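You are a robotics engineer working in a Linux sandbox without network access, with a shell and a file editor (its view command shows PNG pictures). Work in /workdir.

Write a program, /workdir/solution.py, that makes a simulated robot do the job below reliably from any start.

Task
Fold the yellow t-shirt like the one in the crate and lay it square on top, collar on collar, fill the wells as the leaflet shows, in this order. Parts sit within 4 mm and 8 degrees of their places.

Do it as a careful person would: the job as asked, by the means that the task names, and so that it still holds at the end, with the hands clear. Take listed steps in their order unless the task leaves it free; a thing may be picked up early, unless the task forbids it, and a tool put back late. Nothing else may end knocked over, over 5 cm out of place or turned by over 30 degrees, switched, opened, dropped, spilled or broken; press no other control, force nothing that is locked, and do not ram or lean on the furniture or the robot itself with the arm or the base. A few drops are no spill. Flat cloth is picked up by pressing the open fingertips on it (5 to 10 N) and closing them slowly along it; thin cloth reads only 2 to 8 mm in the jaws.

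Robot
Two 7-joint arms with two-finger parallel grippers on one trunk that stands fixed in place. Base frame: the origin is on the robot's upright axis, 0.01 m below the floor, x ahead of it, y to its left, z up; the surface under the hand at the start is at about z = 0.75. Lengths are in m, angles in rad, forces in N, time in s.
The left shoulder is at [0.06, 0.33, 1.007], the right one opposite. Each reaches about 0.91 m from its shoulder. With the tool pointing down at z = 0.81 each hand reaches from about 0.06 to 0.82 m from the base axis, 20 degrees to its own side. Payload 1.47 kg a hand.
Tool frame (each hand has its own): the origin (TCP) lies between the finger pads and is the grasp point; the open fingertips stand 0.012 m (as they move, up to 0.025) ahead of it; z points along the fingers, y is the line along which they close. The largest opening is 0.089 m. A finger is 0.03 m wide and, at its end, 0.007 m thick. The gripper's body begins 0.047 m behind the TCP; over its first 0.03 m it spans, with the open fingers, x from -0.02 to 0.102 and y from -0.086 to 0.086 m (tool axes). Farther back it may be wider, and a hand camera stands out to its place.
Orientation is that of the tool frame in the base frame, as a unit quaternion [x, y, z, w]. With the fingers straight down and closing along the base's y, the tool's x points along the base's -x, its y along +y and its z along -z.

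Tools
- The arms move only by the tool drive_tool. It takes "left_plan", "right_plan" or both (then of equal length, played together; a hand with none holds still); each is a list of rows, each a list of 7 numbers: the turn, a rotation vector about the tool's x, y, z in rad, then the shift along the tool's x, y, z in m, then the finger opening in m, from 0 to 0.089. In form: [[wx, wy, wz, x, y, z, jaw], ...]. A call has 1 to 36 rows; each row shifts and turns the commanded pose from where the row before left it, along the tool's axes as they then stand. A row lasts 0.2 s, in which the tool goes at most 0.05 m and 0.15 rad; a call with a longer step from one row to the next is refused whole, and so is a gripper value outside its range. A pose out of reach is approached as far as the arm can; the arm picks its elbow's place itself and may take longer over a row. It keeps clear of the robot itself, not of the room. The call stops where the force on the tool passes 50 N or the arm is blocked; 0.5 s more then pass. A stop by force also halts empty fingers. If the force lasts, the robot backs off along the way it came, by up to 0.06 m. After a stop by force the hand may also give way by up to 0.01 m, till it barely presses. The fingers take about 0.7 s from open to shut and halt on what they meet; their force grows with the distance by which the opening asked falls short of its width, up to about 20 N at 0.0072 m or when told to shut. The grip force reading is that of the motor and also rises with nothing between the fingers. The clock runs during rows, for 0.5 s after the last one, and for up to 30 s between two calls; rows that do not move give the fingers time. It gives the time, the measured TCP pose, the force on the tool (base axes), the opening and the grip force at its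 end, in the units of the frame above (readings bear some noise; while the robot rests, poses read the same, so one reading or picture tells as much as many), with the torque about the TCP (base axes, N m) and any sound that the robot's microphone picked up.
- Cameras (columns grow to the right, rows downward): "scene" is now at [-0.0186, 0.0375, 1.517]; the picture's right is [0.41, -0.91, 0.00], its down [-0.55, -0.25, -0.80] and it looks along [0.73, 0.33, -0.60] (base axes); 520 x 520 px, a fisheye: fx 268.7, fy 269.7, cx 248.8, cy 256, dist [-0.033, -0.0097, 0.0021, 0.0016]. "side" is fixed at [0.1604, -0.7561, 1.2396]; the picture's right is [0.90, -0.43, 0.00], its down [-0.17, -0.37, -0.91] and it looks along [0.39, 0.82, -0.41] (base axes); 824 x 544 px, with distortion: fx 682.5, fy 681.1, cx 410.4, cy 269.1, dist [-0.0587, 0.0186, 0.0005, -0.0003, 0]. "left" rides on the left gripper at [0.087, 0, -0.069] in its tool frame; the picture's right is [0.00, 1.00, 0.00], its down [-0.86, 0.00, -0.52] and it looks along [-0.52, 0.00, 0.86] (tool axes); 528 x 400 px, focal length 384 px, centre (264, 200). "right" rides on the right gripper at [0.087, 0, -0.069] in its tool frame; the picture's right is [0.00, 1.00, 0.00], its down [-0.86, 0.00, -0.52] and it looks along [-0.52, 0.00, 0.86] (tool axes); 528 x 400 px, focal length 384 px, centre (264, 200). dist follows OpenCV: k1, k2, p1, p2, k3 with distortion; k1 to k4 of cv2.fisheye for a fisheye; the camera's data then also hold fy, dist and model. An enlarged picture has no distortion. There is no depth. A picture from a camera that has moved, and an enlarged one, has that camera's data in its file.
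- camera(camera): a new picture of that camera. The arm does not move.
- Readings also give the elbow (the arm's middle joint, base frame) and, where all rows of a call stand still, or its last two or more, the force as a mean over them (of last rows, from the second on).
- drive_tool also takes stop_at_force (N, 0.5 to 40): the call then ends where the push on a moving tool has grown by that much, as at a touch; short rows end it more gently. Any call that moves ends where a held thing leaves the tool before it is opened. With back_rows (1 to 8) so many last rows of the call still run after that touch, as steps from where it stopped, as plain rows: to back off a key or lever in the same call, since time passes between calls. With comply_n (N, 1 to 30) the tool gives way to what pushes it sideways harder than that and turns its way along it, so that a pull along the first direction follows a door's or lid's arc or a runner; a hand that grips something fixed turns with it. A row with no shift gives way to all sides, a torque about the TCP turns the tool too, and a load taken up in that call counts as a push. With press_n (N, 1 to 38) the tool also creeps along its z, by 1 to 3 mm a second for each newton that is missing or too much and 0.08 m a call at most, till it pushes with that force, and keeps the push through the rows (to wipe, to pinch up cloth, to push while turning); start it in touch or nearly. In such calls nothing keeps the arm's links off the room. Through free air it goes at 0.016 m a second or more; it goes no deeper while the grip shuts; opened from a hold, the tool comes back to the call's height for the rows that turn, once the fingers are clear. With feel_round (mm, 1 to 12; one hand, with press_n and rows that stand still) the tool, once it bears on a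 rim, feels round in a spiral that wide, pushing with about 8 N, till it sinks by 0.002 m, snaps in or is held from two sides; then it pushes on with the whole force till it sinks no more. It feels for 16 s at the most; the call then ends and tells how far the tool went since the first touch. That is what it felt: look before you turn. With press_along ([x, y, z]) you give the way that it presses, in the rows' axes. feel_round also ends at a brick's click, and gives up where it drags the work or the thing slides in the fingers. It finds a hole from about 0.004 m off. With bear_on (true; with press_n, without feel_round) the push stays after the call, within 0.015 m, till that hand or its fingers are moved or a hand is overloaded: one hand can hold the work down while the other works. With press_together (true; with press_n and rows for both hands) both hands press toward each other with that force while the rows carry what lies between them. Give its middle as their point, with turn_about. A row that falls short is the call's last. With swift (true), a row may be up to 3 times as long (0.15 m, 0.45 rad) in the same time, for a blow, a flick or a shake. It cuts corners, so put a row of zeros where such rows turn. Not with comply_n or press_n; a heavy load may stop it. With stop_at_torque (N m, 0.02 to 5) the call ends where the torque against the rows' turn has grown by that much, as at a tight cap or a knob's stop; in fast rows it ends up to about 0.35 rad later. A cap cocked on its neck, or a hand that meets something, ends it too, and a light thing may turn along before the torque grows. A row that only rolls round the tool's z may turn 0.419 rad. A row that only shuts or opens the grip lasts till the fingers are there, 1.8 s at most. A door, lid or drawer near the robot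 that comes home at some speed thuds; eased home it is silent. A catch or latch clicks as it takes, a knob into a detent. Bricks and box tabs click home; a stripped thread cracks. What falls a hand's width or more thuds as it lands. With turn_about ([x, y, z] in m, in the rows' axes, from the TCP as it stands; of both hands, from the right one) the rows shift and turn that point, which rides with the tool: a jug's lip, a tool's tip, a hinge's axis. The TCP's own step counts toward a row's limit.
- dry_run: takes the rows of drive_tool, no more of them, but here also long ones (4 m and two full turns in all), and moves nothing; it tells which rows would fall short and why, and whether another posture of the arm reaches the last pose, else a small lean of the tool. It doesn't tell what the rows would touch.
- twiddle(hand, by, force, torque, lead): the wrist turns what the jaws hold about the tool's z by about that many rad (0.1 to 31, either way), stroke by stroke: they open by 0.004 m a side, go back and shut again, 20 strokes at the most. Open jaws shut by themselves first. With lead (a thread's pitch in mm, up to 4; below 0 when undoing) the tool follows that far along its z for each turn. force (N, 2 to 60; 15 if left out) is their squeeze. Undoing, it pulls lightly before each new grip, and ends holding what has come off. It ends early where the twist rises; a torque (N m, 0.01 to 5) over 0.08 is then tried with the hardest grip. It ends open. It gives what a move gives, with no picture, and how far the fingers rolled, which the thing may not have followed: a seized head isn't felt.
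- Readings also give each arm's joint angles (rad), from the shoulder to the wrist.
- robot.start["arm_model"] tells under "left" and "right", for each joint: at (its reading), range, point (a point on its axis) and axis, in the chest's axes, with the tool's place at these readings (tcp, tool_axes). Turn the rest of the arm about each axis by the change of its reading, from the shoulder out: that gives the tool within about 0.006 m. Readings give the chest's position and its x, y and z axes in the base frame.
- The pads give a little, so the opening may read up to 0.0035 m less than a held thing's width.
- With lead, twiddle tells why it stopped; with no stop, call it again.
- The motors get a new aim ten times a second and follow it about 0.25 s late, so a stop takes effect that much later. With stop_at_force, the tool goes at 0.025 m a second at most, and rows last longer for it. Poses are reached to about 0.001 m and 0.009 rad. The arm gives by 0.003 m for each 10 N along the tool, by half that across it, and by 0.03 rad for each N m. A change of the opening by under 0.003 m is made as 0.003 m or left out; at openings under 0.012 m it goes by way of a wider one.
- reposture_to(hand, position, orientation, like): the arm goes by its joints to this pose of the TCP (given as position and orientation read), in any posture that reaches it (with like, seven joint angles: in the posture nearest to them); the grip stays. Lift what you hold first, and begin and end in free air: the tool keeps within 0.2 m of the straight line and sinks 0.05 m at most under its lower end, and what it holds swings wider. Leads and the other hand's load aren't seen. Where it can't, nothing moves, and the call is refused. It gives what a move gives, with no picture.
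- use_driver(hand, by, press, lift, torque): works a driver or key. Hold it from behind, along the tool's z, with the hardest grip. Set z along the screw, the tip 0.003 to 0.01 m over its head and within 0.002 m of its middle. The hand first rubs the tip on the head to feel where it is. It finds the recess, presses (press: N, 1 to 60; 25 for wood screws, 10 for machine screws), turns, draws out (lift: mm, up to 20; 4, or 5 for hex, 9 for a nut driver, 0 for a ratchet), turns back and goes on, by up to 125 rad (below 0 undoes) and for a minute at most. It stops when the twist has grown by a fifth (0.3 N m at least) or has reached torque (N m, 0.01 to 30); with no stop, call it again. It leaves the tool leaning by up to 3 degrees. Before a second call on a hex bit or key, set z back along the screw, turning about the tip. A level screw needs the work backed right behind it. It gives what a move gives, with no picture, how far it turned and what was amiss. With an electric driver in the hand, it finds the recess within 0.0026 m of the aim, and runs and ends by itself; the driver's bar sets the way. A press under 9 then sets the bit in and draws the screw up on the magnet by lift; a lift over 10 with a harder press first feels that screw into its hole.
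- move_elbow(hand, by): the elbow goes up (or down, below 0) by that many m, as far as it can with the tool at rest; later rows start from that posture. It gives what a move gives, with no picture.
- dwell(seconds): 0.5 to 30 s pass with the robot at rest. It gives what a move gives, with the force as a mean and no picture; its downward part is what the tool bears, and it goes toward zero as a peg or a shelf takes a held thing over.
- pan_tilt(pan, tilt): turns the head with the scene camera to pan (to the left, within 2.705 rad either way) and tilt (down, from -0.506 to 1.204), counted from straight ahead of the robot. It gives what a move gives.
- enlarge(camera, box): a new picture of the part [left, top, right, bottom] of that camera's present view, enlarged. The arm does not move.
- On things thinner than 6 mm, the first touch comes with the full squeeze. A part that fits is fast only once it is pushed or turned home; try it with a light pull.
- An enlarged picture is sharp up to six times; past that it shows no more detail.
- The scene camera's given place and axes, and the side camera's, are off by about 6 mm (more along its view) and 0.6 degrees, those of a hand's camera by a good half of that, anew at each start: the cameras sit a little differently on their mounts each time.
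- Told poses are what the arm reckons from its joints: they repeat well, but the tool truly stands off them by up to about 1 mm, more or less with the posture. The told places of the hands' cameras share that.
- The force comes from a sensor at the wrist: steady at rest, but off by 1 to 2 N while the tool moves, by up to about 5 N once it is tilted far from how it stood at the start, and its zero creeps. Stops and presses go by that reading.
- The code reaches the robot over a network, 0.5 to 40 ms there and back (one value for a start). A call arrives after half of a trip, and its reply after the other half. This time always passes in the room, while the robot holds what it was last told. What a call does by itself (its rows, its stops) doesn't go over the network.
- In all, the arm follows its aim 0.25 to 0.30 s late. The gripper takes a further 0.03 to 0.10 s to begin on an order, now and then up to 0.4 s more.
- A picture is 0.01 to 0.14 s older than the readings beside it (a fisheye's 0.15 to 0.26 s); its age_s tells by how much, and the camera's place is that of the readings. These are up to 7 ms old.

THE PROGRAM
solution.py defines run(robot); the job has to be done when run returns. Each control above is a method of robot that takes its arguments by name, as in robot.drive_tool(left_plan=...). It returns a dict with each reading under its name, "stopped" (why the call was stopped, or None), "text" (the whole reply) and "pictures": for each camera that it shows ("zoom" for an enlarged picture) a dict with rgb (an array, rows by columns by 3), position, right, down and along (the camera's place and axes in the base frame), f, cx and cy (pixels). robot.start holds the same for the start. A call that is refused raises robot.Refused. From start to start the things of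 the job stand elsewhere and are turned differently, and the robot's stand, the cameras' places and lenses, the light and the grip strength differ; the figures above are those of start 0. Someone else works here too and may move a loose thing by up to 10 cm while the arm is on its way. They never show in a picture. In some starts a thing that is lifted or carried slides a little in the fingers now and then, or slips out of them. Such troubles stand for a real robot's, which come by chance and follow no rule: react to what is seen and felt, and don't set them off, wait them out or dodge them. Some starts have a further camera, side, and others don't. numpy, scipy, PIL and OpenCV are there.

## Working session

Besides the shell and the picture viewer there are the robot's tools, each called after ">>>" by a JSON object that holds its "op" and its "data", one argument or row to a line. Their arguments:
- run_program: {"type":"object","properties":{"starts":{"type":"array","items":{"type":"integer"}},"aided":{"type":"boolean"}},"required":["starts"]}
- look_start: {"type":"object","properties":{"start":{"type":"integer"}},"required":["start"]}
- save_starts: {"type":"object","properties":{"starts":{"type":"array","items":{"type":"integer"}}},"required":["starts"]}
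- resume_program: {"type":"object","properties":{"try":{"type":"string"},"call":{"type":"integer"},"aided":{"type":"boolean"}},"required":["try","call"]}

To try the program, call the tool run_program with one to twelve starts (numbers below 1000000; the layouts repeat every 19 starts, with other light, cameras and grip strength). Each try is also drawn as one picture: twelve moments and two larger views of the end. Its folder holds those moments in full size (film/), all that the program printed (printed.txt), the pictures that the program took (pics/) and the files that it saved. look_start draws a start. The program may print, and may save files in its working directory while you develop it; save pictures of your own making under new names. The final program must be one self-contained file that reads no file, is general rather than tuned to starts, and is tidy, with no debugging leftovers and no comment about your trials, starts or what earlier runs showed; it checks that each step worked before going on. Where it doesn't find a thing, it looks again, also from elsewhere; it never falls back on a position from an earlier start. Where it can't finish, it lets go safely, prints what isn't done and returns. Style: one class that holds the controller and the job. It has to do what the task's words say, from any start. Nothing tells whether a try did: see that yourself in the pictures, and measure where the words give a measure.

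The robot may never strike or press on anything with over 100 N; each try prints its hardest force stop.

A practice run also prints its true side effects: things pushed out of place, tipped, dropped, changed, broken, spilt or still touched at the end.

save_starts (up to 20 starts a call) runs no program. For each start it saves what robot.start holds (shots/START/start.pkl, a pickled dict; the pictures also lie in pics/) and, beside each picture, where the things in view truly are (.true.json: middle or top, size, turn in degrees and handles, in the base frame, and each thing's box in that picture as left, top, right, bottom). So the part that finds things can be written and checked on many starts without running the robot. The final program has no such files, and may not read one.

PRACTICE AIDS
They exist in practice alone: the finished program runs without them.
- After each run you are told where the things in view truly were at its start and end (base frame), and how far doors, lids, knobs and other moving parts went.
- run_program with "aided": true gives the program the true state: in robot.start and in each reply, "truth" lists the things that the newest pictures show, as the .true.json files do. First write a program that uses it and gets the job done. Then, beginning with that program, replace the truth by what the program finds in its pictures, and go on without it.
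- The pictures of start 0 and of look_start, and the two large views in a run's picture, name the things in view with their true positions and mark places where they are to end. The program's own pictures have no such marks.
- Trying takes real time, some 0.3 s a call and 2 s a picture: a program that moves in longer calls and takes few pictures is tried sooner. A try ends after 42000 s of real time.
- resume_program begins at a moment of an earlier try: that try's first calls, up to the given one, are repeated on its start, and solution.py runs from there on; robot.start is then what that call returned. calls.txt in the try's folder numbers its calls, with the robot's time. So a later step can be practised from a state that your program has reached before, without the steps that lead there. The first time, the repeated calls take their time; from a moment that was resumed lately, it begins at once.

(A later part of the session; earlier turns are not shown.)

```bash
cd /workdir && cat src/20_see.py src/24_fit.py src/30_parts.py src/60_job.py dev/off.py
```

```text
    # ------------------------------------------------------------------ finding the bench, the crate and the parts

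    def find_crate(self, shots, guess, span, turn, cell):
        levels = {RIM: outline(CRATE, CRATE_INSIDE), STRIP: outline(*(part.well for part in PARTS.values()))}
        return next(self.matches(shots, levels, guess, span, np.arange(-turn, turn + 1e-6, 8 * cell), cell))

    def search(self):
        """Look round with both hands until the crate shows. Gives its rough frame."""
        for h, bearings in (('right', (0.3, -0.3)), ('left', (-0.4, 0.1)), ('right', (0.8, -0.9)), ('left', (0.7, -0.9))):
            for bearing in bearings:
                middle = self.shoulder(h)[:2] + 0.64 * ray(bearing)
                frame, score = self.find_crate([self.look(h, middle, 0.64, slant=0.3)], at(middle, 0.0), 0.35, 1.1, 0.003)
                if 0.17 < score < 0.4:
                    frame, score = self.find_crate([self.look(h, frame[:2], 0.6, slant=0.2)], frame, 0.1, 0.3, 0.003)
                if score > 0.3:
                    return frame
            self.park(h)
        raise RuntimeError('the crate is nowhere in sight')

    def find_front_edge(self, shots):
        """A frame on the bench's front edge, with x across it."""
        along = np.arange(-0.45, 0.45, 0.003)
        line = np.stack([0 * along, along], -1), 0 * along
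        return next(self.matches(shots, {0.0: line}, np.zeros(3), (0.07, 0.002), np.arange(-0.1, 0.1, 0.004), 0.002))

    def rebase(self, frame, z=0.0):
        self.origin = self.origin + self.axes.apply(at(frame[:2], z))
        self.axes = self.axes * Rotation.from_euler('z', frame[2])

    def survey(self):
        """Find the crate, calibrate both hand cameras and set the bench frame."""
        for h in HANDS:
            self.reposture(h, self.rest_pose(h))
        crate = self.search()
        self.rebase(at(outward(crate, [-0.28, CRATE[3] / 2]), crate[2]))
        self.park(*HANDS)
        shots, heights = [], []
        for h in HANDS:
            aim = np.array([0.16, np.clip(self.shoulder(h)[1], -0.27, 0.3)])
            views = [self.look(h, aim + offset, *view) for offset, *view in (
                ((0, 0), 0.58, 0, 0), ((0, 0.13), 0.45, 1.4, 0.1), ((0, 0), 0.3, 1.4, 0),
                ((0.1, 0), 0.45, 0, 0.45), ((0, 0), 0.3, -1.4, 0), ((0, -0.13), 0.45, -1.4, 0.1))]
            heights.append(self.calibrate(h, views, aim))
            shots += views
            self.park(h)
        self.rebase(np.zeros(3), np.mean(heights))
        edge, score = self.find_front_edge(shots)
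        if score < 0.25:
            raise RuntimeError("the bench's edge does not show")
        self.rebase(edge)
        self.crate = np.array([0.28, -CRATE[3] / 2, 0.0])
        self.locate_crate()

    def locate_crate(self):
        h = self.nearer(self.crate)
        for turn in (0.0, 0.7, -0.7):
            shot = self.look(h, self.crate[:2] - [0.03, 0], 0.55, turn)
            frame, score = self.find_crate([shot], self.crate, 0.12, 0.5, 0.003)
            if score > 0.25:
                self.crate = self.find_crate([shot], frame, 0.012, 0.024, 0.001)[0]
                return
        raise RuntimeError('the crate is no longer in sight')

    def take_stock(self):
        """Find on the bench all parts that are not yet in their wells."""
        self.parts = {name: self.well(name) for name in PARTS if name in self.done}
        for x, ys in ((0.1, (-0.45, -0.25, -0.05, 0.15)), (0.32, (-0.52, -0.44)), (0.2, (0.15, 0.35, 0.55)),
                      (0.04, (-0.55, -0.35, -0.15, 0.05))):
            if len(self.parts) < len(PARTS):
                shots = [self.look(self.nearer((x, y)), (x, y), 0.45, slant=0.3) for y in ys]
                for name in set(PARTS) - set(self.parts):
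                    frame = self.find_part(name, shots, [x + 0.06, np.mean(ys)], (0.2, np.ptp(ys) / 2 + 0.15))
                    if frame is not None:
                        self.parts[name] = frame

    def edge_map(self, shots, XY, z):
        """The edges that the pictures show at height z, as vectors at twice their angle."""
        total, count = 0.0, 0.0
        for shot in shots:
            image = cv2.GaussianBlur(shot['rgb'].astype(np.float32), (0, 0), 0.5)
            image = cv2.GaussianBlur(np.log(self.sample(shot, image, at(XY, z)) + 25), (0, 0), 0.7)
            edge = ((np.gradient(image, axis=0) + 1j * np.gradient(image, axis=1)) ** 2).mean(-1)
            seen = cv2.erode(self.sample(shot, self.unhidden(shot), at(XY, z)), disc(3)) > 0.99
            total = total + seen * edge / (abs(edge) + 0.06 * np.sqrt(abs(edge)) + 1e-9)
            count = count + seen
        return np.dstack([total.real, total.imag]).astype(np.float32) / np.maximum(count, 1, dtype=np.float32)[..., None]

    def matches(self, shots, levels, guess, span, turns=(0.0,), cell=0.001):
        """Frames near guess in which outlines, {height: outline}, lie on edges, best first, with scores up to 1."""
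        extent = int(max(norm(points).max() for points, _ in levels.values()) / cell) + 2
        reach = (extent + 4) * cell + np.asarray(span)
        XY = grid(guess[:2] - reach, guess[:2] + reach, cell)
        levels = [(self.edge_map(shots, XY, z), *shape) for z, shape in levels.items()]

        def everywhere(turn, edges, points, normals):
            kernel = np.zeros((2 * extent + 1, 2 * extent + 1, 2), np.float32)
            index = np.round(outward(np.array([extent, extent, turn]), points / cell)).astype(int)
            np.add.at(kernel, tuple(index.T), ray(2 * (normals + turn)) / len(points))
            return sum(cv2.filter2D(edges[..., k], -1, kernel[..., k], borderType=cv2.BORDER_CONSTANT) for k in (0, 1))

        def around(places, turn, edges, points, normals):
            index = (places[:, None] + outward(np.array([0, 0, turn]), points) - XY[0, 0]) / cell
            found = cv2.remap(edges, index[..., ::-1].astype(np.float32), None, cv2.INTER_CUBIC)
            return (found * ray(2 * (normals + turn))).sum(-1).mean(-1)

        table = np.array([np.mean([everywhere(guess[2] + turn, *level) for level in levels], 0) for turn in turns])
        table[:, (abs(XY - guess[:2]) > span).any(-1)] = -1
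        while table.max() > -1:
            k, i, j = np.unravel_index(table.argmax(), table.shape)
            table[:, norm(XY - XY[i, j]) < 0.012] = -1
            places = XY[i, j] + grid([-1.5, -1.5], [1.6, 1.6], 0.15).reshape(-1, 2) * cell
            fine = guess[2] + turns[k] + (np.linspace(-1, 1, 15) * (turns[1] - turns[0]) if len(turns) > 1 else np.zeros(1))
            scores = np.array([np.mean([around(places, turn, *level) for level in levels], 0) for turn in fine])
            k, i = np.unravel_index(scores.argmax(), scores.shape)
            yield np.array([*places[i], fine[k]]), scores.max()

    def find_part(self, name, shots, near, span, base=0.0, trusting=False):
        """The frame in which the pictures show a part standing at height base, or None.
        Trusting, the outline of its top is enough; else its colour has to show too."""
        part = PARTS[name]
        top, (side, normals) = outline((0, 0, *part.top)), outline((0, 0, *part.size))
        turns = np.arange(0, np.pi, 0.1) if len(part.size) > 1 else (0.0,)
        best, found = 0.45 if len(part.size) > 1 else 0.28, None
        for frame, score in islice(self.matches(shots, {base + part.height: top}, at(near, 0.0), span, turns), 12):
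            if trusting:
                self.note('top', name, score)
                return frame if score > 0.4 else None
            walls, lids, rings = [], [], []
            for shot in shots:
                facing = ray(normals + frame[2]) @ unit(self.camera(shot)[0] - at(frame[:2], part.height))[:2] > 0.12
                foot = outward(frame, side[facing])
                walls += [self.pixels(shot, at(foot, base + share * part.height)) for share in (0.35, 0.55, 0.75)]
                lids += [self.pixels(shot, at(outward(frame, top[0] * k), base + part.height)) for k in (0.3, 0.6, 0.8)]
                rings += [self.pixels(shot, at(outward(frame, top[0] * 1.35), base + part.height))]
            walls, lids, rings = map(np.concatenate, (walls, lids, rings))
            sides = lids if part.colour in ('white', 'amber') else walls
            if len(sides) < 10 or len(lids) < 100:
                continue
            brighter = (rings.sum(-1) < np.percentile(lids.sum(-1), 15)).mean()
            merit = score * min(1.0, colours(sides)[part.colour].mean() / (0.95 if sides is lids else 0.4)) * (0.5 + 0.5 * brighter)
            if merit > best:
                best, found = merit, frame
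        return found

    def pixels(self, shot, points):
        """The colours of those of the points that a picture shows."""
        if not len(points):
            return np.zeros((0, 3))
        shown = self.sample(shot, self.unhidden(shot), points[None])[0] > 0.99
        return self.sample(shot, shot['rgb'], points[None])[0, shown].astype(float)

    # ------------------------------------------------------------------ handling the parts and the crate

    def well(self, name):
        return at(outward(self.crate, PARTS[name].well[:2]), self.crate[2])

    def obstacles(self, but=None):
        """Frame, footprint and height of what stands on the bench."""
        pile = at(outward(self.crate, PILE[:2]), self.crate[2])
        return [(self.crate, CRATE[2:], RIM), (pile, np.add(PILE[2:], 0.02), PILE_TOP + 0.045 * ('shirt' in self.done))] + [
            (frame, PARTS[name].size, PARTS[name].height + FLOOR * (name in self.done))
            for name, frame in self.parts.items() if name != but]

    def clearance(self, way, but=None):
        """The least distance between the gripper at a way point and the things on the bench."""
        p, R, jaw = way
        hull = [(x, side * (jaw / 2 + y), z) for x in (-0.016, 0, 0.016) for side in (1, -1)
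                for y, z in ((0, self.tip(jaw)), (0.008, self.tip(jaw)), (0.014, 0), (0.024, -0.022), (0.041, -0.047))]
        hull += [(x, y, z) for y in (-0.04, 0, 0.04)
                 for x, z in ((-0.02, -0.047), (0.04, -0.047), (0.102, -0.047), (-0.04, -0.08), (-0.045, -0.12))]
        hull = p + R.apply(hull)
        return min(np.maximum(beyond(frame, size, hull[:, :2]), hull[:, 2] - top).min() for frame, size, top in self.obstacles(but))

    def grip_way(self, name, xy, base, yaw, lean, play):
        """The way point that has the fingers round the upper end of a part standing at xy."""
        part = PARTS[name]
        R = tool(yaw, lean)
        pads = self.tips_at(xy, base + max(part.height - 0.04, 0.029), R, part.size[-1])[0] + R.apply(UP * 0.006)
        return at(xy, pads[2]) - R.apply(UP * 0.006), R, min(part.size[-1] + play, WIDE)

    def plan_grip(self, name, goal, base):
        """The hand, the lean, and the tool's headings at a part and at its goal that suit best."""
        plans = []
        for h in HANDS:
            for lean in np.arange(0, 1.1, 0.1):
                ends = []
                for frame, z, play in ((self.parts[name], 0.0, 0.022), (goal, base, 0.01)):
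                    options = [(9.0, 0.0)]
                    for yaw in frame[2] + np.arange(0, 6.28, np.pi / (1 if len(PARTS[name].size) > 1 else 12)):
                        turn = abs(wrap(yaw - self.bearing(h, frame)))
                        way = self.grip_way(name, frame[:2], z, yaw, lean, play)
                        if turn < 2.3 and self.stretch(h, *way[:2]) < WRIST_REACH - 0.008:
                            options.append((0.1 * turn + 150 * max(0.0, (0.001 if z else 0.008) - self.clearance(way, name)), yaw))
                    ends.append(min(options))
                plans.append((ends[0][0] + ends[1][0] + lean + self.distance(h, goal), h, lean, ends[0][1], ends[1][1]))
        if min(plans)[0] > 4:
            raise RuntimeError('there is no way to grip the ' + name)
        return min(plans)[1:]

    def close_views(self, h, xy, z):
        return [self.look(h, xy, 0.27, turn, 0.25, z) for turn in (1.2, -1.2)]

    def pick(self, name, h, yaw, lean):
        """Close a hand on a part, after a last look from just above it."""
        part, frame = PARTS[name], self.parts[name]
        p, R, jaw = self.grip_way(name, frame[:2], 0.0, yaw, lean, 0.022)
        self.travel({h: (p + UP * 0.1, R, WIDE)})
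        again = self.find_part(name, [self.picture(h)], frame[:2], 0.02, trusting=True)
        if again is None or norm(again[:2] - frame[:2]) > 0.005:
            raise RuntimeError('the %s is not where it was' % name)
        self.go(h, (p + UP * 0.045, R, jaw))
        if self.go(h, (p, R, jaw), stop_at_force=4) or not self.arrived(h, (p, R)):
            raise RuntimeError('the fingers do not get round the ' + name)
        self.go(h, (p, R, part.size[-1] + 0.006), (p, R, part.size[-1] - 0.005), rest=1)
        self.note('grip', name, h, yaw, lean, again - frame, self.width(h), self.last[h + '_grip_force'])
        if abs(self.width(h) - part.size[-1]) > 0.004:
            raise RuntimeError('the %s is not in the fingers' % name)
        self.holding.add(h)

    def route(self, name, start, goal):
        """A point to pass and a height that take a part to its goal as low as may be."""
        vias = np.vstack([grid([0.04, -0.53], [0.45, 0.2], 0.02).reshape(-1, 2), (start + goal) / 2])
        share = np.linspace(0, 1, 40)[:, None, None]
        path = np.concatenate([end + share * (vias - end) for end in (start, goal)])
        room = norm(PARTS[name].size) / 2 + 0.015
        height = np.max([top * (beyond(frame, size, path) < room).any(0) for frame, size, top in self.obstacles(name)], 0)
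        best = np.argmin(8 * height + norm(vias - start) + norm(vias - goal) + 0.01 * norm(vias - vias[-1]))
        return vias[best], height[best] + 0.014

    def carry(self, name, h, goal, base, yaws, lean):
        start = self.parts[name][:2]
        via, height = self.route(name, start, goal[:2])
        first, last = (self.bearing(h, xy) + wrap(yaw - self.bearing(h, xy)) for xy, yaw in zip((start, goal), yaws))
        stops = ((start, first), (via, (first + last) / 2), (goal[:2], last))
        self.go(h, *(self.grip_way(name, xy, height, yaw, lean, -0.005) for xy, yaw in stops), step=0.03)

    def seat(self, name, h, goal, yaw, lean):
        """Lower the held part into its well; where it meets the edge, try again a little to the side."""
        def way(offset, z):
            return self.grip_way(name, goal[:2] + offset, z, yaw, lean, -0.005)

        def height():
            return self.pose(h)[0][2] - way(0, 0.0)[0][2]

        offsets = [np.zeros(2)] + [0.0014 * ring * ray(yaw + np.pi * i / (3 * ring)) for ring in (1, 2, 3) for i in range(6 * ring)]
        likely, above = np.zeros(2), STRIP + 0.007
        for _ in range(14):
            offset = offsets.pop(int(np.argmin(norm(np.array(offsets) - likely))))
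            self.go(h, way(offset, above), rest=1)
            before = np.array(self.last[h + '_ft_torque'])
            if not self.go(h, way(offset, STRIP - 0.007), step=0.0012, stop_at_force=2.5) or height() < STRIP - 0.004:
                self.go(h, way(offset, FLOOR - 0.003), step=0.002, stop_at_force=7)
                self.note('seated', offset, height(), self.last[h + '_wrist_force'])
                if height() < STRIP - 0.008:
                    return True
            torque = self.axes.inv().apply(self.last[h + '_ft_torque'] - before)
            likely = 0.8 * offset + 0.0014 * unit([torque[1], -torque[0]])
            self.note('rim', offset, height(), self.last[h + '_wrist_force'], torque)
            above = max(height(), STRIP) + 0.003
            self.go(h, way(offset, above))
        return False

    def release(self, h, play):
        self.holding.discard(h)
        self.go(h, self.shifted(h, 0, min(self.width(h) + play, WIDE)), rest=1)
        self.go(h, self.shifted(h, UP * 0.06), step=0.03)

    def set_down(self, name, h, goal, yaw, lean):
        self.go(h, self.grip_way(name, goal[:2], 0.014, yaw, lean, -0.005), step=0.03)
        self.go(h, self.grip_way(name, goal[:2], -0.003, yaw, lean, -0.005), step=0.002, stop_at_force=3)
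        self.parts[name] = goal
        self.release(h, 0.014)

    def free_spot(self, name, limit):
        """A place on the bench for a part, clear of everything and to the right of limit."""
        spots = grid([0.055, -0.52], [0.36, limit], 0.01).reshape(-1, 2)
        room = np.min([beyond(frame, size, spots) for frame, size, _ in self.obstacles(name)], 0)
        cost = norm(spots - self.parts[name][:2]) - 30 * np.minimum(room, 0.062)
        cost += 10 * np.min([[max(0.78, self.distance(h, spot), self.distance(h, self.parts[name])) for spot in spots] for h in HANDS], 0)
        return at(spots[cost.argmin()], 0.0)

    def move_part(self, name, goal=None):
        """One attempt to take a part to a place on the bench or, without one, into its well."""
        if name not in self.parts:
            raise RuntimeError('the %s is nowhere in sight' % name)
        base = FLOOR if goal is None else 0.0
        h = self.plan_grip(name, self.well(name) if base else goal, base)[0]
        if base:
            goal = self.locate_well(name, h)
        frame = self.find_part(name, self.close_views(h, self.parts[name][:2], PARTS[name].height), self.parts[name][:2], 0.02, trusting=True)
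        if frame is None:
            raise RuntimeError('the %s is not where it was' % name)
        self.parts[name] = frame
        h, lean, *yaws = self.plan_grip(name, goal, base)
        self.pick(name, h, yaws[0], lean)
        self.carry(name, h, goal, base, yaws, lean)
        if not base:
            return self.set_down(name, h, goal, yaws[1], lean)
        if not self.seat(name, h, goal, yaws[1], lean):
            self.parts[name] = goal
            self.carry(name, h, frame, 0.0, yaws[::-1], lean)
            self.set_down(name, h, frame, yaws[0], lean)
            raise RuntimeError('the %s does not go into its well' % name)
        self.release(h, 0.011)

    def locate_well(self, name, h):
        for _ in range(2):
            shots = [self.look(h, self.well(name)[:2], 0.3, turn, 0.0, STRIP) for turn in (1.2, -1.2)]
            empty = [other for other in PARTS if other not in self.done][:2]
            wells = outline(*((*np.subtract(PARTS[other].well[:2], PARTS[name].well[:2]), *PARTS[other].well[2:]) for other in empty))
            frame, score = next(self.matches(shots, {STRIP: wells}, self.well(name), 0.01, cell=0.0007))
            self.note('well', name, frame - self.well(name), score)
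            if score > 0.35:
                self.crate = self.crate + frame - self.well(name)
                return frame
            self.locate_crate()
        raise RuntimeError('the well of the %s does not show' % name)

    def sits(self, name):
        """Whether a part is seen to stand on the floor of its well."""
        well = self.well(name)
        shots = [self.look(self.nearer(well), well[:2], 0.27, turn, slant, FLOOR + PARTS[name].height) for turn, slant in ((0.6, 0), (0, 0.6))]
        frame = self.find_part(name, shots, well[:2], 0.015, FLOOR, trusting=True)
        self.note('sits', name, None if frame is None else frame - well)
        return frame is not None and norm(frame[:2] - well[:2]) < 0.005

    def wall_grip(self, h, x, frames):
        """Way points that have a hand on the crate's left wall with the crate in each of these frames, or None."""
        for lean in np.arange(0, 1.0, 0.05):
            ways = [self.tips_at(outward(frame, [x, (CRATE[3] + CRATE_INSIDE[3]) / 4]), 0.013, tool(frame[2], lean), 0.0) for frame in frames]
            if max(self.stretch(h, *way[:2]) for way in ways) < WRIST_REACH - 0.008:
                return ways
        return None

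    def slide_crate(self, goal):
        """Slide the crate to a frame, with one hand on its wall and the fingers of the other in a well."""
        for _ in range(4):
            if norm(self.crate[:2] - goal[:2]) < 0.008:
                return
            frames, hole = (self.crate, goal), next(iter(PARTS.values())).well
            h, ways = 'left', dict(left=self.wall_grip('left', hole[0], frames), right=[
                self.tips_at(outward(frame, hole[:2]), 0.014, tool(frame[2]), 0.026) for frame in frames])
            if not ways[h]:
                h, ways = 'right', dict(right=self.wall_grip('right', 0.0, (self.crate, self.crate + [0, 0.07, 0])))
            if not ways[h]:
                raise RuntimeError('the crate is out of reach')
            self.travel({k: (w[0][0] + UP * 0.035, w[0][1], 0.024 if k == h else 0.014) for k, w in ways.items()})
            if self.move({k: [(*w[0][:2], self.jaw[k])] for k, w in ways.items()}, 0.004, stop_at_force=5):
                raise RuntimeError('the fingers do not get a hold on the crate')
            self.move({k: w[:1] for k, w in ways.items()}, rest=1)
            if not 0.004 < self.width(h) < 0.012:
                raise RuntimeError("the crate's wall is not in the fingers")
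            stuck = self.move({k: w[1:] for k, w in ways.items()}, stop_at_force=18)
            self.note('slid', stuck, [self.last[k + '_wrist_force'] for k in ways])
            self.move({k: [self.shifted(k, UP * z, 0.022) for z in (0, 0, 0.05)] for k in ways}, 0.03)
            self.locate_crate()
            if stuck:
                break
        raise RuntimeError('the crate does not slide')

    # ------------------------------------------------------------------ the job

    def withdraw(self):
        """Put down whatever is still held, open the hands and take them out of the way."""
        for h in set(HANDS) - self.parked:
            if h in self.holding and self.width(h) > self.jaw[h] + 0.0007:
                self.holding.discard(h)
                self.go(h, self.shifted(h, -UP * max(0.0, self.fingertips(h)[2] - 0.02)), stop_at_force=3)
            self.release(h, 0.014)
        self.park(*HANDS)

    def persist(self, step, *arguments, tries=4):
        """Do a step; where it goes wrong, withdraw, look at everything anew and try it again."""
        for left in reversed(range(tries)):
            try:
                return step(*arguments)
            except (RuntimeError, self.robot.Refused) as trouble:
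                if not left:
                    raise
                print('Trying again:', trouble)
                self.withdraw()
                self.locate_crate()
                self.take_stock()

    def clear_bench(self, limit):
        """Move aside the parts that stand to the left of limit."""
        for name in sorted(self.parts, key=lambda name: self.parts[name][1]):
            if self.parts[name][1] > limit:
                self.move_part(name, self.free_spot(name, limit))

    def fill(self, name):
        there = name not in self.parts or norm(self.parts[name][:2] - self.well(name)[:2]) < 0.02
        if not (there and self.sits(name)):
            self.move_part(name)
            if not self.sits(name):
                raise RuntimeError('the %s does not sit in its well' % name)
        self.done.append(name)
        self.parts[name] = self.well(name)

    def plan_transfer(self):
        """Where to fold the shirt in half and where to have the crate, so that both hands reach both places."""
        plans = []
        for y in self.work_line() + np.arange(-0.1, 0.11, 0.01):
            for shift in np.arange(0, y - 0.16 - self.crate[1] - CRATE[3] / 2, 0.01):
                crate = self.crate + [0, shift, 0]
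                far = [self.distance(h, outward(crate, [0.1, PILE[1] + SIDE[h] * 0.1])) - 0.015 for h in HANDS]
                far += [self.distance('right', (0.25, y - 0.1)), 0.76]
                plans.append((max(far) + 0.02 * shift + 0.05 * abs(y - self.work_line()), y, shift))
        self.note('transfer', np.array(min(plans)))
        return min(plans)[1], self.crate + [0, min(plans)[2], 0]
import sys,json,glob,pickle,os;sys.path.insert(0,'/workdir/dev')
os.system('cd /workdir; cat src/[0-9]*.py > dev/sol.py')
from sol import *
from mont import mont
np.set_printoptions(precision=4,suppress=True,linewidth=170)
class Fake: start={}
def shot(f):
    d=json.load(open(f[:-4]+'.json'))
    return dict(hand=f[:-4].split('_')[-1],rgb=cv2.imread(f)[...,::-1].copy(),f=d['f'],position=np.array(d['position']),centre=np.array([d['cx'],d['cy']])-0.5,axes=np.array([d['right'],d['down'],d['along']]).T,n=int(f.split('/')[-1].split('_')[0]))
def shots(run):
    return sorted([shot(f) for f in glob.glob(f'/workdir/runs/{run}/pics/*t.png') if '/000_' not in f],key=lambda s:s['n'])
def show(ims,cols,sc=1,lab=None):
    mont([np.ascontiguousarray((i if i.ndim==3 else np.dstack([i]*3))[...,::-1]).astype(np.uint8) for i in ims],cols,'/workdir/tmp/a.png',sc,[str(x) for x in lab] if lab else ['']*len(ims))
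from truth import truth
def cal17(s):
    D=pickle.load(open(f'/workdir/runs/017_start{s}/d.pkl','rb'));b=Packer(Fake);F=D['F'];T=truth(s);Z=[]
    for h in HANDS:
        t = outward(F, [-0.15, -0.08] if h == 'right' else [-0.15, 0.25]); sh = b.shoulder(h)[:2]; t = sh + unit(t - sh) * min(norm(t - sh), 0.62)
        Z.append(b.calibrate(h,D[h],t))
    b.origin[2]+=np.mean(Z)
    return b,D,T,Z
def cal20(s):
    D=pickle.load(open(f'/workdir/runs/020_start{s}/d.pkl','rb'));b=Packer(Fake);F=D['F'];T=truth(s if s!=101 else 6)
    b.origin[:2] = outward(F, [-0.28, 0.185]); b.axes = Rotation.from_euler('z', F[2])
    Z=[b.calibrate(h,D[h],D['t'+h]) for h in HANDS]
    b.origin[2]+=np.mean(Z)
    return b,D,T,Z
def old(f):
    d=pickle.load(open(f,'rb'));b=Packer(Fake);b.origin=np.array([*d['o'],d['zt']]);b.axes=Rotation.from_euler('z',d['a']);b.crate=np.array([.29,-.185,0])
    S=[dict(hand='left',rgb=np.ascontiguousarray(p['rgb']),f=p['f'],position=np.array(p['position']),centre=np.array([p['cx'],p['cy']])-0.5,axes=np.array([p['right'],p['down'],p['along']]).T) for p in d['pics']]
    return b,S,b.local(d['truth']['own_corners']+[d['truth']['neck']])[:,:2]
```

View /workdir/start0/pics/000_scene.png

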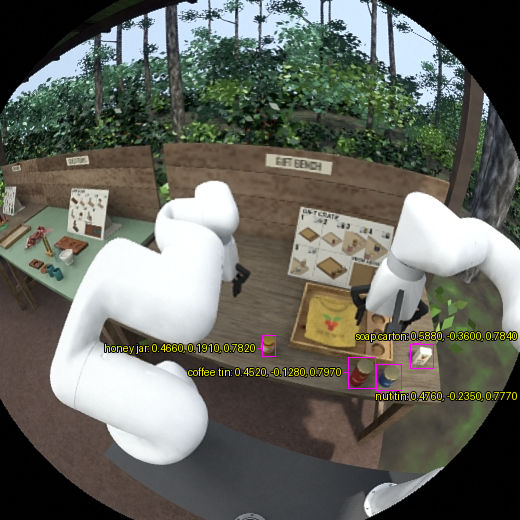

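>>> {"op": "run_program", "data": {
  "starts": [216,217,218,219,220,233,222,211,212,201,202,227],
  "aided": true
}}

```text
start 216: the program ran to its end; ended at 168 s after 126 calls; force stops 0; side effects: none; picture: runs/022_start216/film.png
truly, at the start (base frame, m): yellow t-shirt middle [0.672, 0.414, 0.765], its own corners (two of the hem, then the upper outer ends) [[0.614, 0.402, 0.744], [0.648, 0.443, 0.741], [0.676, 0.38, 0.74], [0.697, 0.558, 0.746]], the middle of its top edge [0.718, 0.445, 0.741], 20% lying open; coffee tin middle [0.489, -0.328, 0.786], turned -93.0 degrees; honey jar middle [0.54, 0.057, 0.771], turned 136.0 degrees; nut tin middle [0.514, -0.475, 0.767], turned -77.0 degrees; soap carton middle [0.506, -0.25, 0.774], turned 104.0 degrees; gift crate middle [0.719, -0.21, 0.757], turned -88.0 degrees; folded yellow t-shirt middle [0.714, -0.161, 0.757], turned -88.0 degrees
truly, at the end (base frame, m): yellow t-shirt middle [0.595, 0.271, 0.742], its own corners (two of the hem, then the upper outer ends) [[0.821, 0.476, 0.75], [0.86, 0.125, 0.742], [0.478, 0.062, 0.763], [0.436, 0.497, 0.749]], the middle of its top edge [0.391, 0.232, 0.741], 90% lying open; coffee tin middle [0.489, -0.328, 0.786], turned -93.0 degrees; honey jar middle [0.497, -0.146, 0.771], turned 121.0 degrees; nut tin middle [0.514, -0.475, 0.767], turned -77.0 degrees; soap carton middle [0.506, -0.25, 0.774], turned 104.0 degrees

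start 217: the program ran to its end; ended at 204 s after 156 calls; force stops 0; side effects: farm tee on the floor; picture: runs/022_start217/film.png
truly, at the start (base frame, m): yellow t-shirt middle [0.677, 0.432, 0.758], its own corners (two of the hem, then the upper outer ends) [[0.619, 0.421, 0.737], [0.654, 0.462, 0.733], [0.68, 0.398, 0.733], [0.706, 0.576, 0.739]], the middle of its top edge [0.724, 0.462, 0.733], 20% lying open; coffee tin middle [0.507, -0.034, 0.779], turned 165.0 degrees; honey jar middle [0.474, -0.312, 0.764], turned 176.0 degrees; nut tin middle [0.489, -0.451, 0.76], turned 61.0 degrees; soap carton middle [0.504, -0.11, 0.767], turned -134.0 degrees; gift crate middle [0.706, -0.203, 0.75], turned -91.0 degrees; folded yellow t-shirt middle [0.704, -0.153, 0.75], turned -92.0 degrees
truly, at the end (base frame, m): yellow t-shirt middle [0.382, 0.074, 0.03], its own corners (two of the hem, then the upper outer ends) [[0.395, 0.089, -0.007], [0.357, 0.108, 0.009], [0.44, 0.089, 0.083], [0.353, 0.11, -0.002]], the middle of its top edge [0.451, 0.14, 0.001], 13% lying open; coffee tin middle [0.488, -0.202, 0.779], turned 135.0 degrees; honey jar middle [0.474, -0.312, 0.764], turned 176.0 degrees; nut tin middle [0.489, -0.451, 0.76], turned 61.0 degrees; soap carton middle [0.504, -0.11, 0.767], turned -134.0 degrees
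RuntimeError('the shirt is nowhere in sight')

start 218: the program ran to its end; ended at 189 s after 142 calls; force stops 0; side effects: none; picture: runs/022_start218/film.png
truly, at the start (base frame, m): yellow t-shirt middle [0.637, 0.626, 0.767], its own corners (two of the hem, then the upper outer ends) [[0.583, 0.601, 0.746], [0.608, 0.649, 0.742], [0.648, 0.593, 0.742], [0.632, 0.772, 0.748]], the middle of its top edge [0.676, 0.665, 0.742], 21% lying open; coffee tin middle [0.424, -0.133, 0.788], turned 98.0 degrees; honey jar middle [0.449, 0.153, 0.773], turned 46.0 degrees; nut tin middle [0.531, -0.368, 0.769], turned -81.0 degrees; soap carton middle [0.481, 0.053, 0.776], turned 53.0 degrees; gift crate middle [0.679, -0.071, 0.759], turned -93.0 degrees; folded yellow t-shirt middle [0.679, -0.022, 0.759], turned -93.0 degrees
truly, at the end (base frame, m): yellow t-shirt middle [0.609, 0.418, 0.745], its own corners (two of the hem, then the upper outer ends) [[0.856, 0.596, 0.75], [0.851, 0.247, 0.752], [0.447, 0.252, 0.742], [0.458, 0.619, 0.749]], the middle of its top edge [0.406, 0.379, 0.743], 84% lying open; coffee tin middle [0.424, -0.133, 0.788], turned 98.0 degrees; honey jar middle [0.444, -0.22, 0.773], turned -44.0 degrees; nut tin middle [0.531, -0.368, 0.769], turned -81.0 degrees; soap carton middle [0.464, 0.019, 0.776], turned -2.0 degrees

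start 219: the program ran to its end; ended at 206 s after 140 calls; force stops 0; side effects: farm tee on the floor; picture: runs/022_start219/film.png
truly, at the start (base frame, m): yellow t-shirt middle [0.598, 0.34, 0.76], its own corners (two of the hem, then the upper outer ends) [[0.54, 0.328, 0.739], [0.575, 0.369, 0.735], [0.601, 0.306, 0.735], [0.625, 0.484, 0.741]], the middle of its top edge [0.645, 0.37, 0.735], 20% lying open; coffee tin middle [0.541, 0.022, 0.781], turned 136.0 degrees; honey jar middle [0.464, -0.098, 0.766], turned 161.0 degrees; nut tin middle [0.53, -0.49, 0.762], turned -131.0 degrees; soap carton middle [0.524, -0.183, 0.769], turned 22.0 degrees; gift crate middle [0.727, -0.225, 0.752], turned -87.0 degrees; folded yellow t-shirt middle [0.722, -0.176, 0.752], turned -88.0 degrees
truly, at the end (base frame, m): yellow t-shirt middle [0.393, 0.008, 0.03], its own corners (two of the hem, then the upper outer ends) [[0.436, 0.017, -0.005], [0.469, -0.019, 0.002], [0.482, 0.008, 0.002], [0.355, 0.023, -0.004]], the middle of its top edge [0.45, 0.046, 0.0], 14% lying open; coffee tin middle [0.514, -0.363, 0.781], turned 104.0 degrees; honey jar middle [0.5, -0.273, 0.766], turned 146.0 degrees; nut tin middle [0.53, -0.49, 0.762], turned -131.0 degrees; soap carton middle [0.524, -0.183, 0.769], turned 22.0 degrees
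RuntimeError('the shirt is nowhere in sight')

start 220: the program ran to its end; ended at 281 s after 235 calls; force stops 0; side effects: none; picture: runs/022_start220/film.png
truly, at the start (base frame, m): yellow t-shirt middle [0.705, 0.412, 0.774], its own corners (two of the hem, then the upper outer ends) [[0.645, 0.411, 0.753], [0.687, 0.445, 0.749], [0.702, 0.378, 0.748], [0.758, 0.549, 0.754]], the middle of its top edge [0.757, 0.433, 0.749], 20% lying open; coffee tin middle [0.44, -0.295, 0.795], turned 148.0 degrees; honey jar middle [0.51, 0.01, 0.78], turned 116.0 degrees; nut tin middle [0.447, -0.385, 0.775], turned 163.0 degrees; soap carton middle [0.498, -0.098, 0.782], turned 44.0 degrees; folded yellow t-shirt middle [0.703, -0.184, 0.766], turned -94.0 degrees; gift crate middle [0.703, -0.234, 0.765], turned -94.0 degrees
truly, at the end (base frame, m): yellow t-shirt middle [0.548, 0.245, 0.737], its own corners (two of the hem, then the upper outer ends) [[0.418, 0.223, 0.563], [0.431, 0.065, 0.755], [0.814, 0.154, 0.757], [0.425, 0.399, 0.681]], the middle of its top edge [0.662, 0.383, 0.749], 59% lying open; coffee tin middle [0.44, -0.295, 0.795], turned 148.0 degrees; honey jar middle [0.485, -0.224, 0.78], turned 80.0 degrees; nut tin middle [0.447, -0.385, 0.775], turned 163.0 degrees; soap carton middle [0.49, -0.144, 0.782], turned -4.0 degrees

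start 233: the program ran to its end; ended at 171 s after 124 calls; force stops 0; side effects: farm tee on the floor; picture: runs/022_start233/film.png
truly, at the start (base frame, m): yellow t-shirt middle [0.538, 0.395, 0.765], its own corners (two of the hem, then the upper outer ends) [[0.483, 0.374, 0.744], [0.511, 0.419, 0.74], [0.547, 0.361, 0.739], [0.542, 0.541, 0.745]], the middle of its top edge [0.58, 0.431, 0.74], 21% lying open; coffee tin middle [0.506, -0.328, 0.786], turned 65.0 degrees; honey jar middle [0.484, -0.128, 0.771], turned -164.0 degrees; nut tin middle [0.595, -0.529, 0.766], turned 84.0 degrees; soap carton middle [0.477, -0.244, 0.773], turned -68.0 degrees; folded yellow t-shirt middle [0.708, -0.233, 0.757], turned -88.0 degrees; gift crate middle [0.713, -0.282, 0.756], turned -87.0 degrees
truly, at the end (base frame, m): yellow t-shirt middle [0.375, -0.077, 0.025], its own corners (two of the hem, then the upper outer ends) [[0.345, -0.045, 0.02], [0.352, 0.007, 0.045], [0.341, -0.137, -0.001], [0.4, -0.016, 0.002]], the middle of its top edge [0.371, -0.13, 0.0], 16% lying open; coffee tin middle [0.506, -0.328, 0.786], turned 65.0 degrees; honey jar middle [0.502, -0.418, 0.771], turned 121.0 degrees; nut tin middle [0.595, -0.529, 0.766], turned 84.0 degrees; soap carton middle [0.477, -0.244, 0.773], turned -68.0 degrees
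RuntimeError('the shirt is nowhere in sight')

start 222: the program ran to its end; ended at 199 s after 142 calls; force stops 0; side effects: none; picture: runs/022_start222/film.png
truly, at the start (base frame, m): yellow t-shirt middle [0.67, 0.317, 0.768], its own corners (two of the hem, then the upper outer ends) [[0.611, 0.313, 0.747], [0.65, 0.349, 0.744], [0.669, 0.282, 0.743], [0.715, 0.456, 0.749]], the middle of its top edge [0.72, 0.341, 0.744], 21% lying open; coffee tin middle [0.466, -0.247, 0.789], turned -179.0 degrees; honey jar middle [0.444, -0.131, 0.774], turned -75.0 degrees; nut tin middle [0.41, -0.386, 0.77], turned -109.0 degrees; soap carton middle [0.461, -0.025, 0.777], turned 100.0 degrees; folded yellow t-shirt middle [0.664, -0.228, 0.76], turned -96.0 degrees; gift crate middle [0.663, -0.278, 0.76], turned -95.0 degrees
truly, at the end (base frame, m): yellow t-shirt middle [0.577, 0.222, 0.749], its own corners (two of the hem, then the upper outer ends) [[0.588, 0.161, 0.743], [0.43, 0.019, 0.746], [0.816, 0.087, 0.751], [0.456, 0.446, 0.748]], the middle of its top edge [0.724, 0.347, 0.744], 71% lying open; coffee tin middle [0.466, -0.247, 0.789], turned -179.0 degrees; honey jar middle [0.416, -0.48, 0.774], turned -120.0 degrees; nut tin middle [0.41, -0.386, 0.77], turned -109.0 degrees; soap carton middle [0.491, -0.517, 0.777], turned -5.0 degrees

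start 211: the program ran to its end; ended at 175 s after 124 calls; force stops 0; side effects: farm tee on the floor; picture: runs/022_start211/film.png
truly, at the start (base frame, m): yellow t-shirt middle [0.602, 0.454, 0.773], its own corners (two of the hem, then the upper outer ends) [[0.548, 0.428, 0.752], [0.572, 0.476, 0.748], [0.614, 0.421, 0.748], [0.592, 0.599, 0.754]], the middle of its top edge [0.64, 0.494, 0.748], 20% lying open; coffee tin middle [0.542, -0.254, 0.794], turned 74.0 degrees; honey jar middle [0.542, 0.045, 0.779], turned -117.0 degrees; nut tin middle [0.546, -0.369, 0.775], turned -167.0 degrees; soap carton middle [0.532, -0.102, 0.782], turned -70.0 degrees
truly, at the end (base frame, m): yellow t-shirt middle [0.394, 0.053, 0.035], its own corners (two of the hem, then the upper outer ends) [[0.496, 0.01, 0.01], [0.464, 0.03, 0.053], [0.304, -0.034, 0.009], [0.44, 0.095, 0.012]], the middle of its top edge [0.358, 0.124, 0.008], 16% lying open; coffee tin middle [0.542, -0.254, 0.794], turned 74.0 degrees; honey jar middle [0.615, -0.428, 0.779], turned -162.0 degrees; nut tin middle [0.546, -0.369, 0.775], turned -167.0 degrees; soap carton middle [0.532, -0.102, 0.782], turned -70.0 degrees
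RuntimeError('the shirt is nowhere in sight')

start 212: the program ran to its end; ended at 204 s after 142 calls; force stops 0; side effects: none; picture: runs/022_start212/film.png
truly, at the start (base frame, m): yellow t-shirt middle [0.744, 0.413, 0.764], its own corners (two of the hem, then the upper outer ends) [[0.687, 0.395, 0.743], [0.718, 0.439, 0.739], [0.75, 0.378, 0.739], [0.757, 0.558, 0.745]], the middle of its top edge [0.787, 0.447, 0.739], 20% lying open; coffee tin middle [0.545, -0.289, 0.785], turned 40.0 degrees; honey jar middle [0.542, 0.006, 0.77], turned -80.0 degrees; nut tin middle [0.617, -0.496, 0.766], turned 163.0 degrees; soap carton middle [0.553, -0.129, 0.773], turned -69.0 degrees
truly, at the end (base frame, m): yellow t-shirt middle [0.674, 0.263, 0.743], its own corners (two of the hem, then the upper outer ends) [[0.759, 0.208, 0.751], [0.555, -0.007, 0.749], [0.909, 0.154, 0.746], [0.528, 0.499, 0.748]], the middle of its top edge [0.792, 0.412, 0.739], 70% lying open; coffee tin middle [0.545, -0.289, 0.785], turned 40.0 degrees; honey jar middle [0.532, -0.376, 0.77], turned -155.0 degrees; nut tin middle [0.617, -0.496, 0.766], turned 163.0 degrees; soap carton middle [0.544, -0.156, 0.773], turned 180.0 degrees

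start 201: the program ran to its end; ended at 227 s after 176 calls; force stops 0; side effects: none; picture: runs/022_start201/film.png
truly, at the start (base frame, m): yellow t-shirt middle [0.705, 0.412, 0.759], its own corners (two of the hem, then the upper outer ends) [[0.645, 0.411, 0.738], [0.687, 0.445, 0.734], [0.702, 0.378, 0.733], [0.758, 0.549, 0.739]], the middle of its top edge [0.757, 0.433, 0.734], 20% lying open; coffee tin middle [0.44, -0.295, 0.78], turned 148.0 degrees; honey jar middle [0.51, 0.01, 0.765], turned 116.0 degrees; nut tin middle [0.447, -0.385, 0.76], turned 163.0 degrees; soap carton middle [0.498, -0.098, 0.767], turned 44.0 degrees; gift crate middle [0.703, -0.234, 0.75], turned -94.0 degrees; folded yellow t-shirt middle [0.703, -0.184, 0.751], turned -94.0 degrees
truly, at the end (base frame, m): yellow t-shirt middle [0.592, 0.25, 0.732], its own corners (two of the hem, then the upper outer ends) [[0.812, 0.454, 0.744], [0.855, 0.106, 0.737], [0.471, 0.021, 0.741], [0.452, 0.466, 0.706]], the middle of its top edge [0.408, 0.213, 0.696], 82% lying open; coffee tin middle [0.44, -0.295, 0.78], turned 148.0 degrees; honey jar middle [0.486, -0.218, 0.765], turned 86.0 degrees; nut tin middle [0.447, -0.385, 0.76], turned 163.0 degrees; soap carton middle [0.491, -0.138, 0.767], turned -3.0 degrees

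start 202: the program ran to its end; ended at 179 s after 127 calls; force stops 0; side effects: none; picture: runs/022_start202/film.png
truly, at the start (base frame, m): yellow t-shirt middle [0.618, 0.437, 0.768], its own corners (two of the hem, then the upper outer ends) [[0.559, 0.428, 0.747], [0.597, 0.467, 0.744], [0.619, 0.402, 0.743], [0.654, 0.578, 0.749]], the middle of its top edge [0.667, 0.463, 0.744], 20% lying open; coffee tin middle [0.539, -0.23, 0.789], turned -155.0 degrees; honey jar middle [0.549, -0.112, 0.774], turned 104.0 degrees; nut tin middle [0.532, -0.397, 0.77], turned -76.0 degrees; soap carton middle [0.554, -0.036, 0.777], turned 80.0 degrees; folded yellow t-shirt middle [0.744, -0.108, 0.76], turned -90.0 degrees; gift crate middle [0.748, -0.157, 0.76], turned -90.0 degrees
truly, at the end (base frame, m): yellow t-shirt middle [0.652, 0.333, 0.748], its own corners (two of the hem, then the upper outer ends) [[0.651, 0.249, 0.744], [0.53, 0.088, 0.749], [0.898, 0.218, 0.751], [0.518, 0.571, 0.747]], the middle of its top edge [0.791, 0.479, 0.744], 75% lying open; coffee tin middle [0.539, -0.23, 0.789], turned -155.0 degrees; honey jar middle [0.549, -0.112, 0.774], turned 104.0 degrees; nut tin middle [0.532, -0.397, 0.77], turned -76.0 degrees; soap carton middle [0.63, -0.413, 0.777], turned 0.0 degrees

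start 227: the program ran to its end; ended at 176 s after 125 calls; force stops 0; side effects: farm tee on the floor; picture: runs/022_start227/film.png
truly, at the start (base frame, m): yellow t-shirt middle [0.765, 0.374, 0.761], its own corners (two of the hem, then the upper outer ends) [[0.713, 0.346, 0.74], [0.734, 0.395, 0.736], [0.778, 0.342, 0.736], [0.75, 0.519, 0.742]], the middle of its top edge [0.801, 0.416, 0.736], 20% lying open; coffee tin middle [0.542, -0.307, 0.782], turned -84.0 degrees; honey jar middle [0.545, -0.045, 0.767], turned -33.0 degrees; nut tin middle [0.521, -0.49, 0.763], turned -94.0 degrees; soap carton middle [0.53, -0.183, 0.77], turned 57.0 degrees
truly, at the end (base frame, m): yellow t-shirt middle [0.448, 0.024, 0.025], its own corners (two of the hem, then the upper outer ends) [[0.425, 0.008, -0.004], [0.384, -0.019, 0.013], [0.513, 0.009, -0.004], [0.401, 0.022, -0.004]], the middle of its top edge [0.491, 0.042, -0.004], 16% lying open; coffee tin middle [0.542, -0.307, 0.782], turned -84.0 degrees; honey jar middle [0.519, -0.399, 0.767], turned -33.0 degrees; nut tin middle [0.521, -0.49, 0.763], turned -94.0 degrees; soap carton middle [0.53, -0.183, 0.77], turned 57.0 degrees
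RuntimeError('the shirt is nowhere in sight')
```

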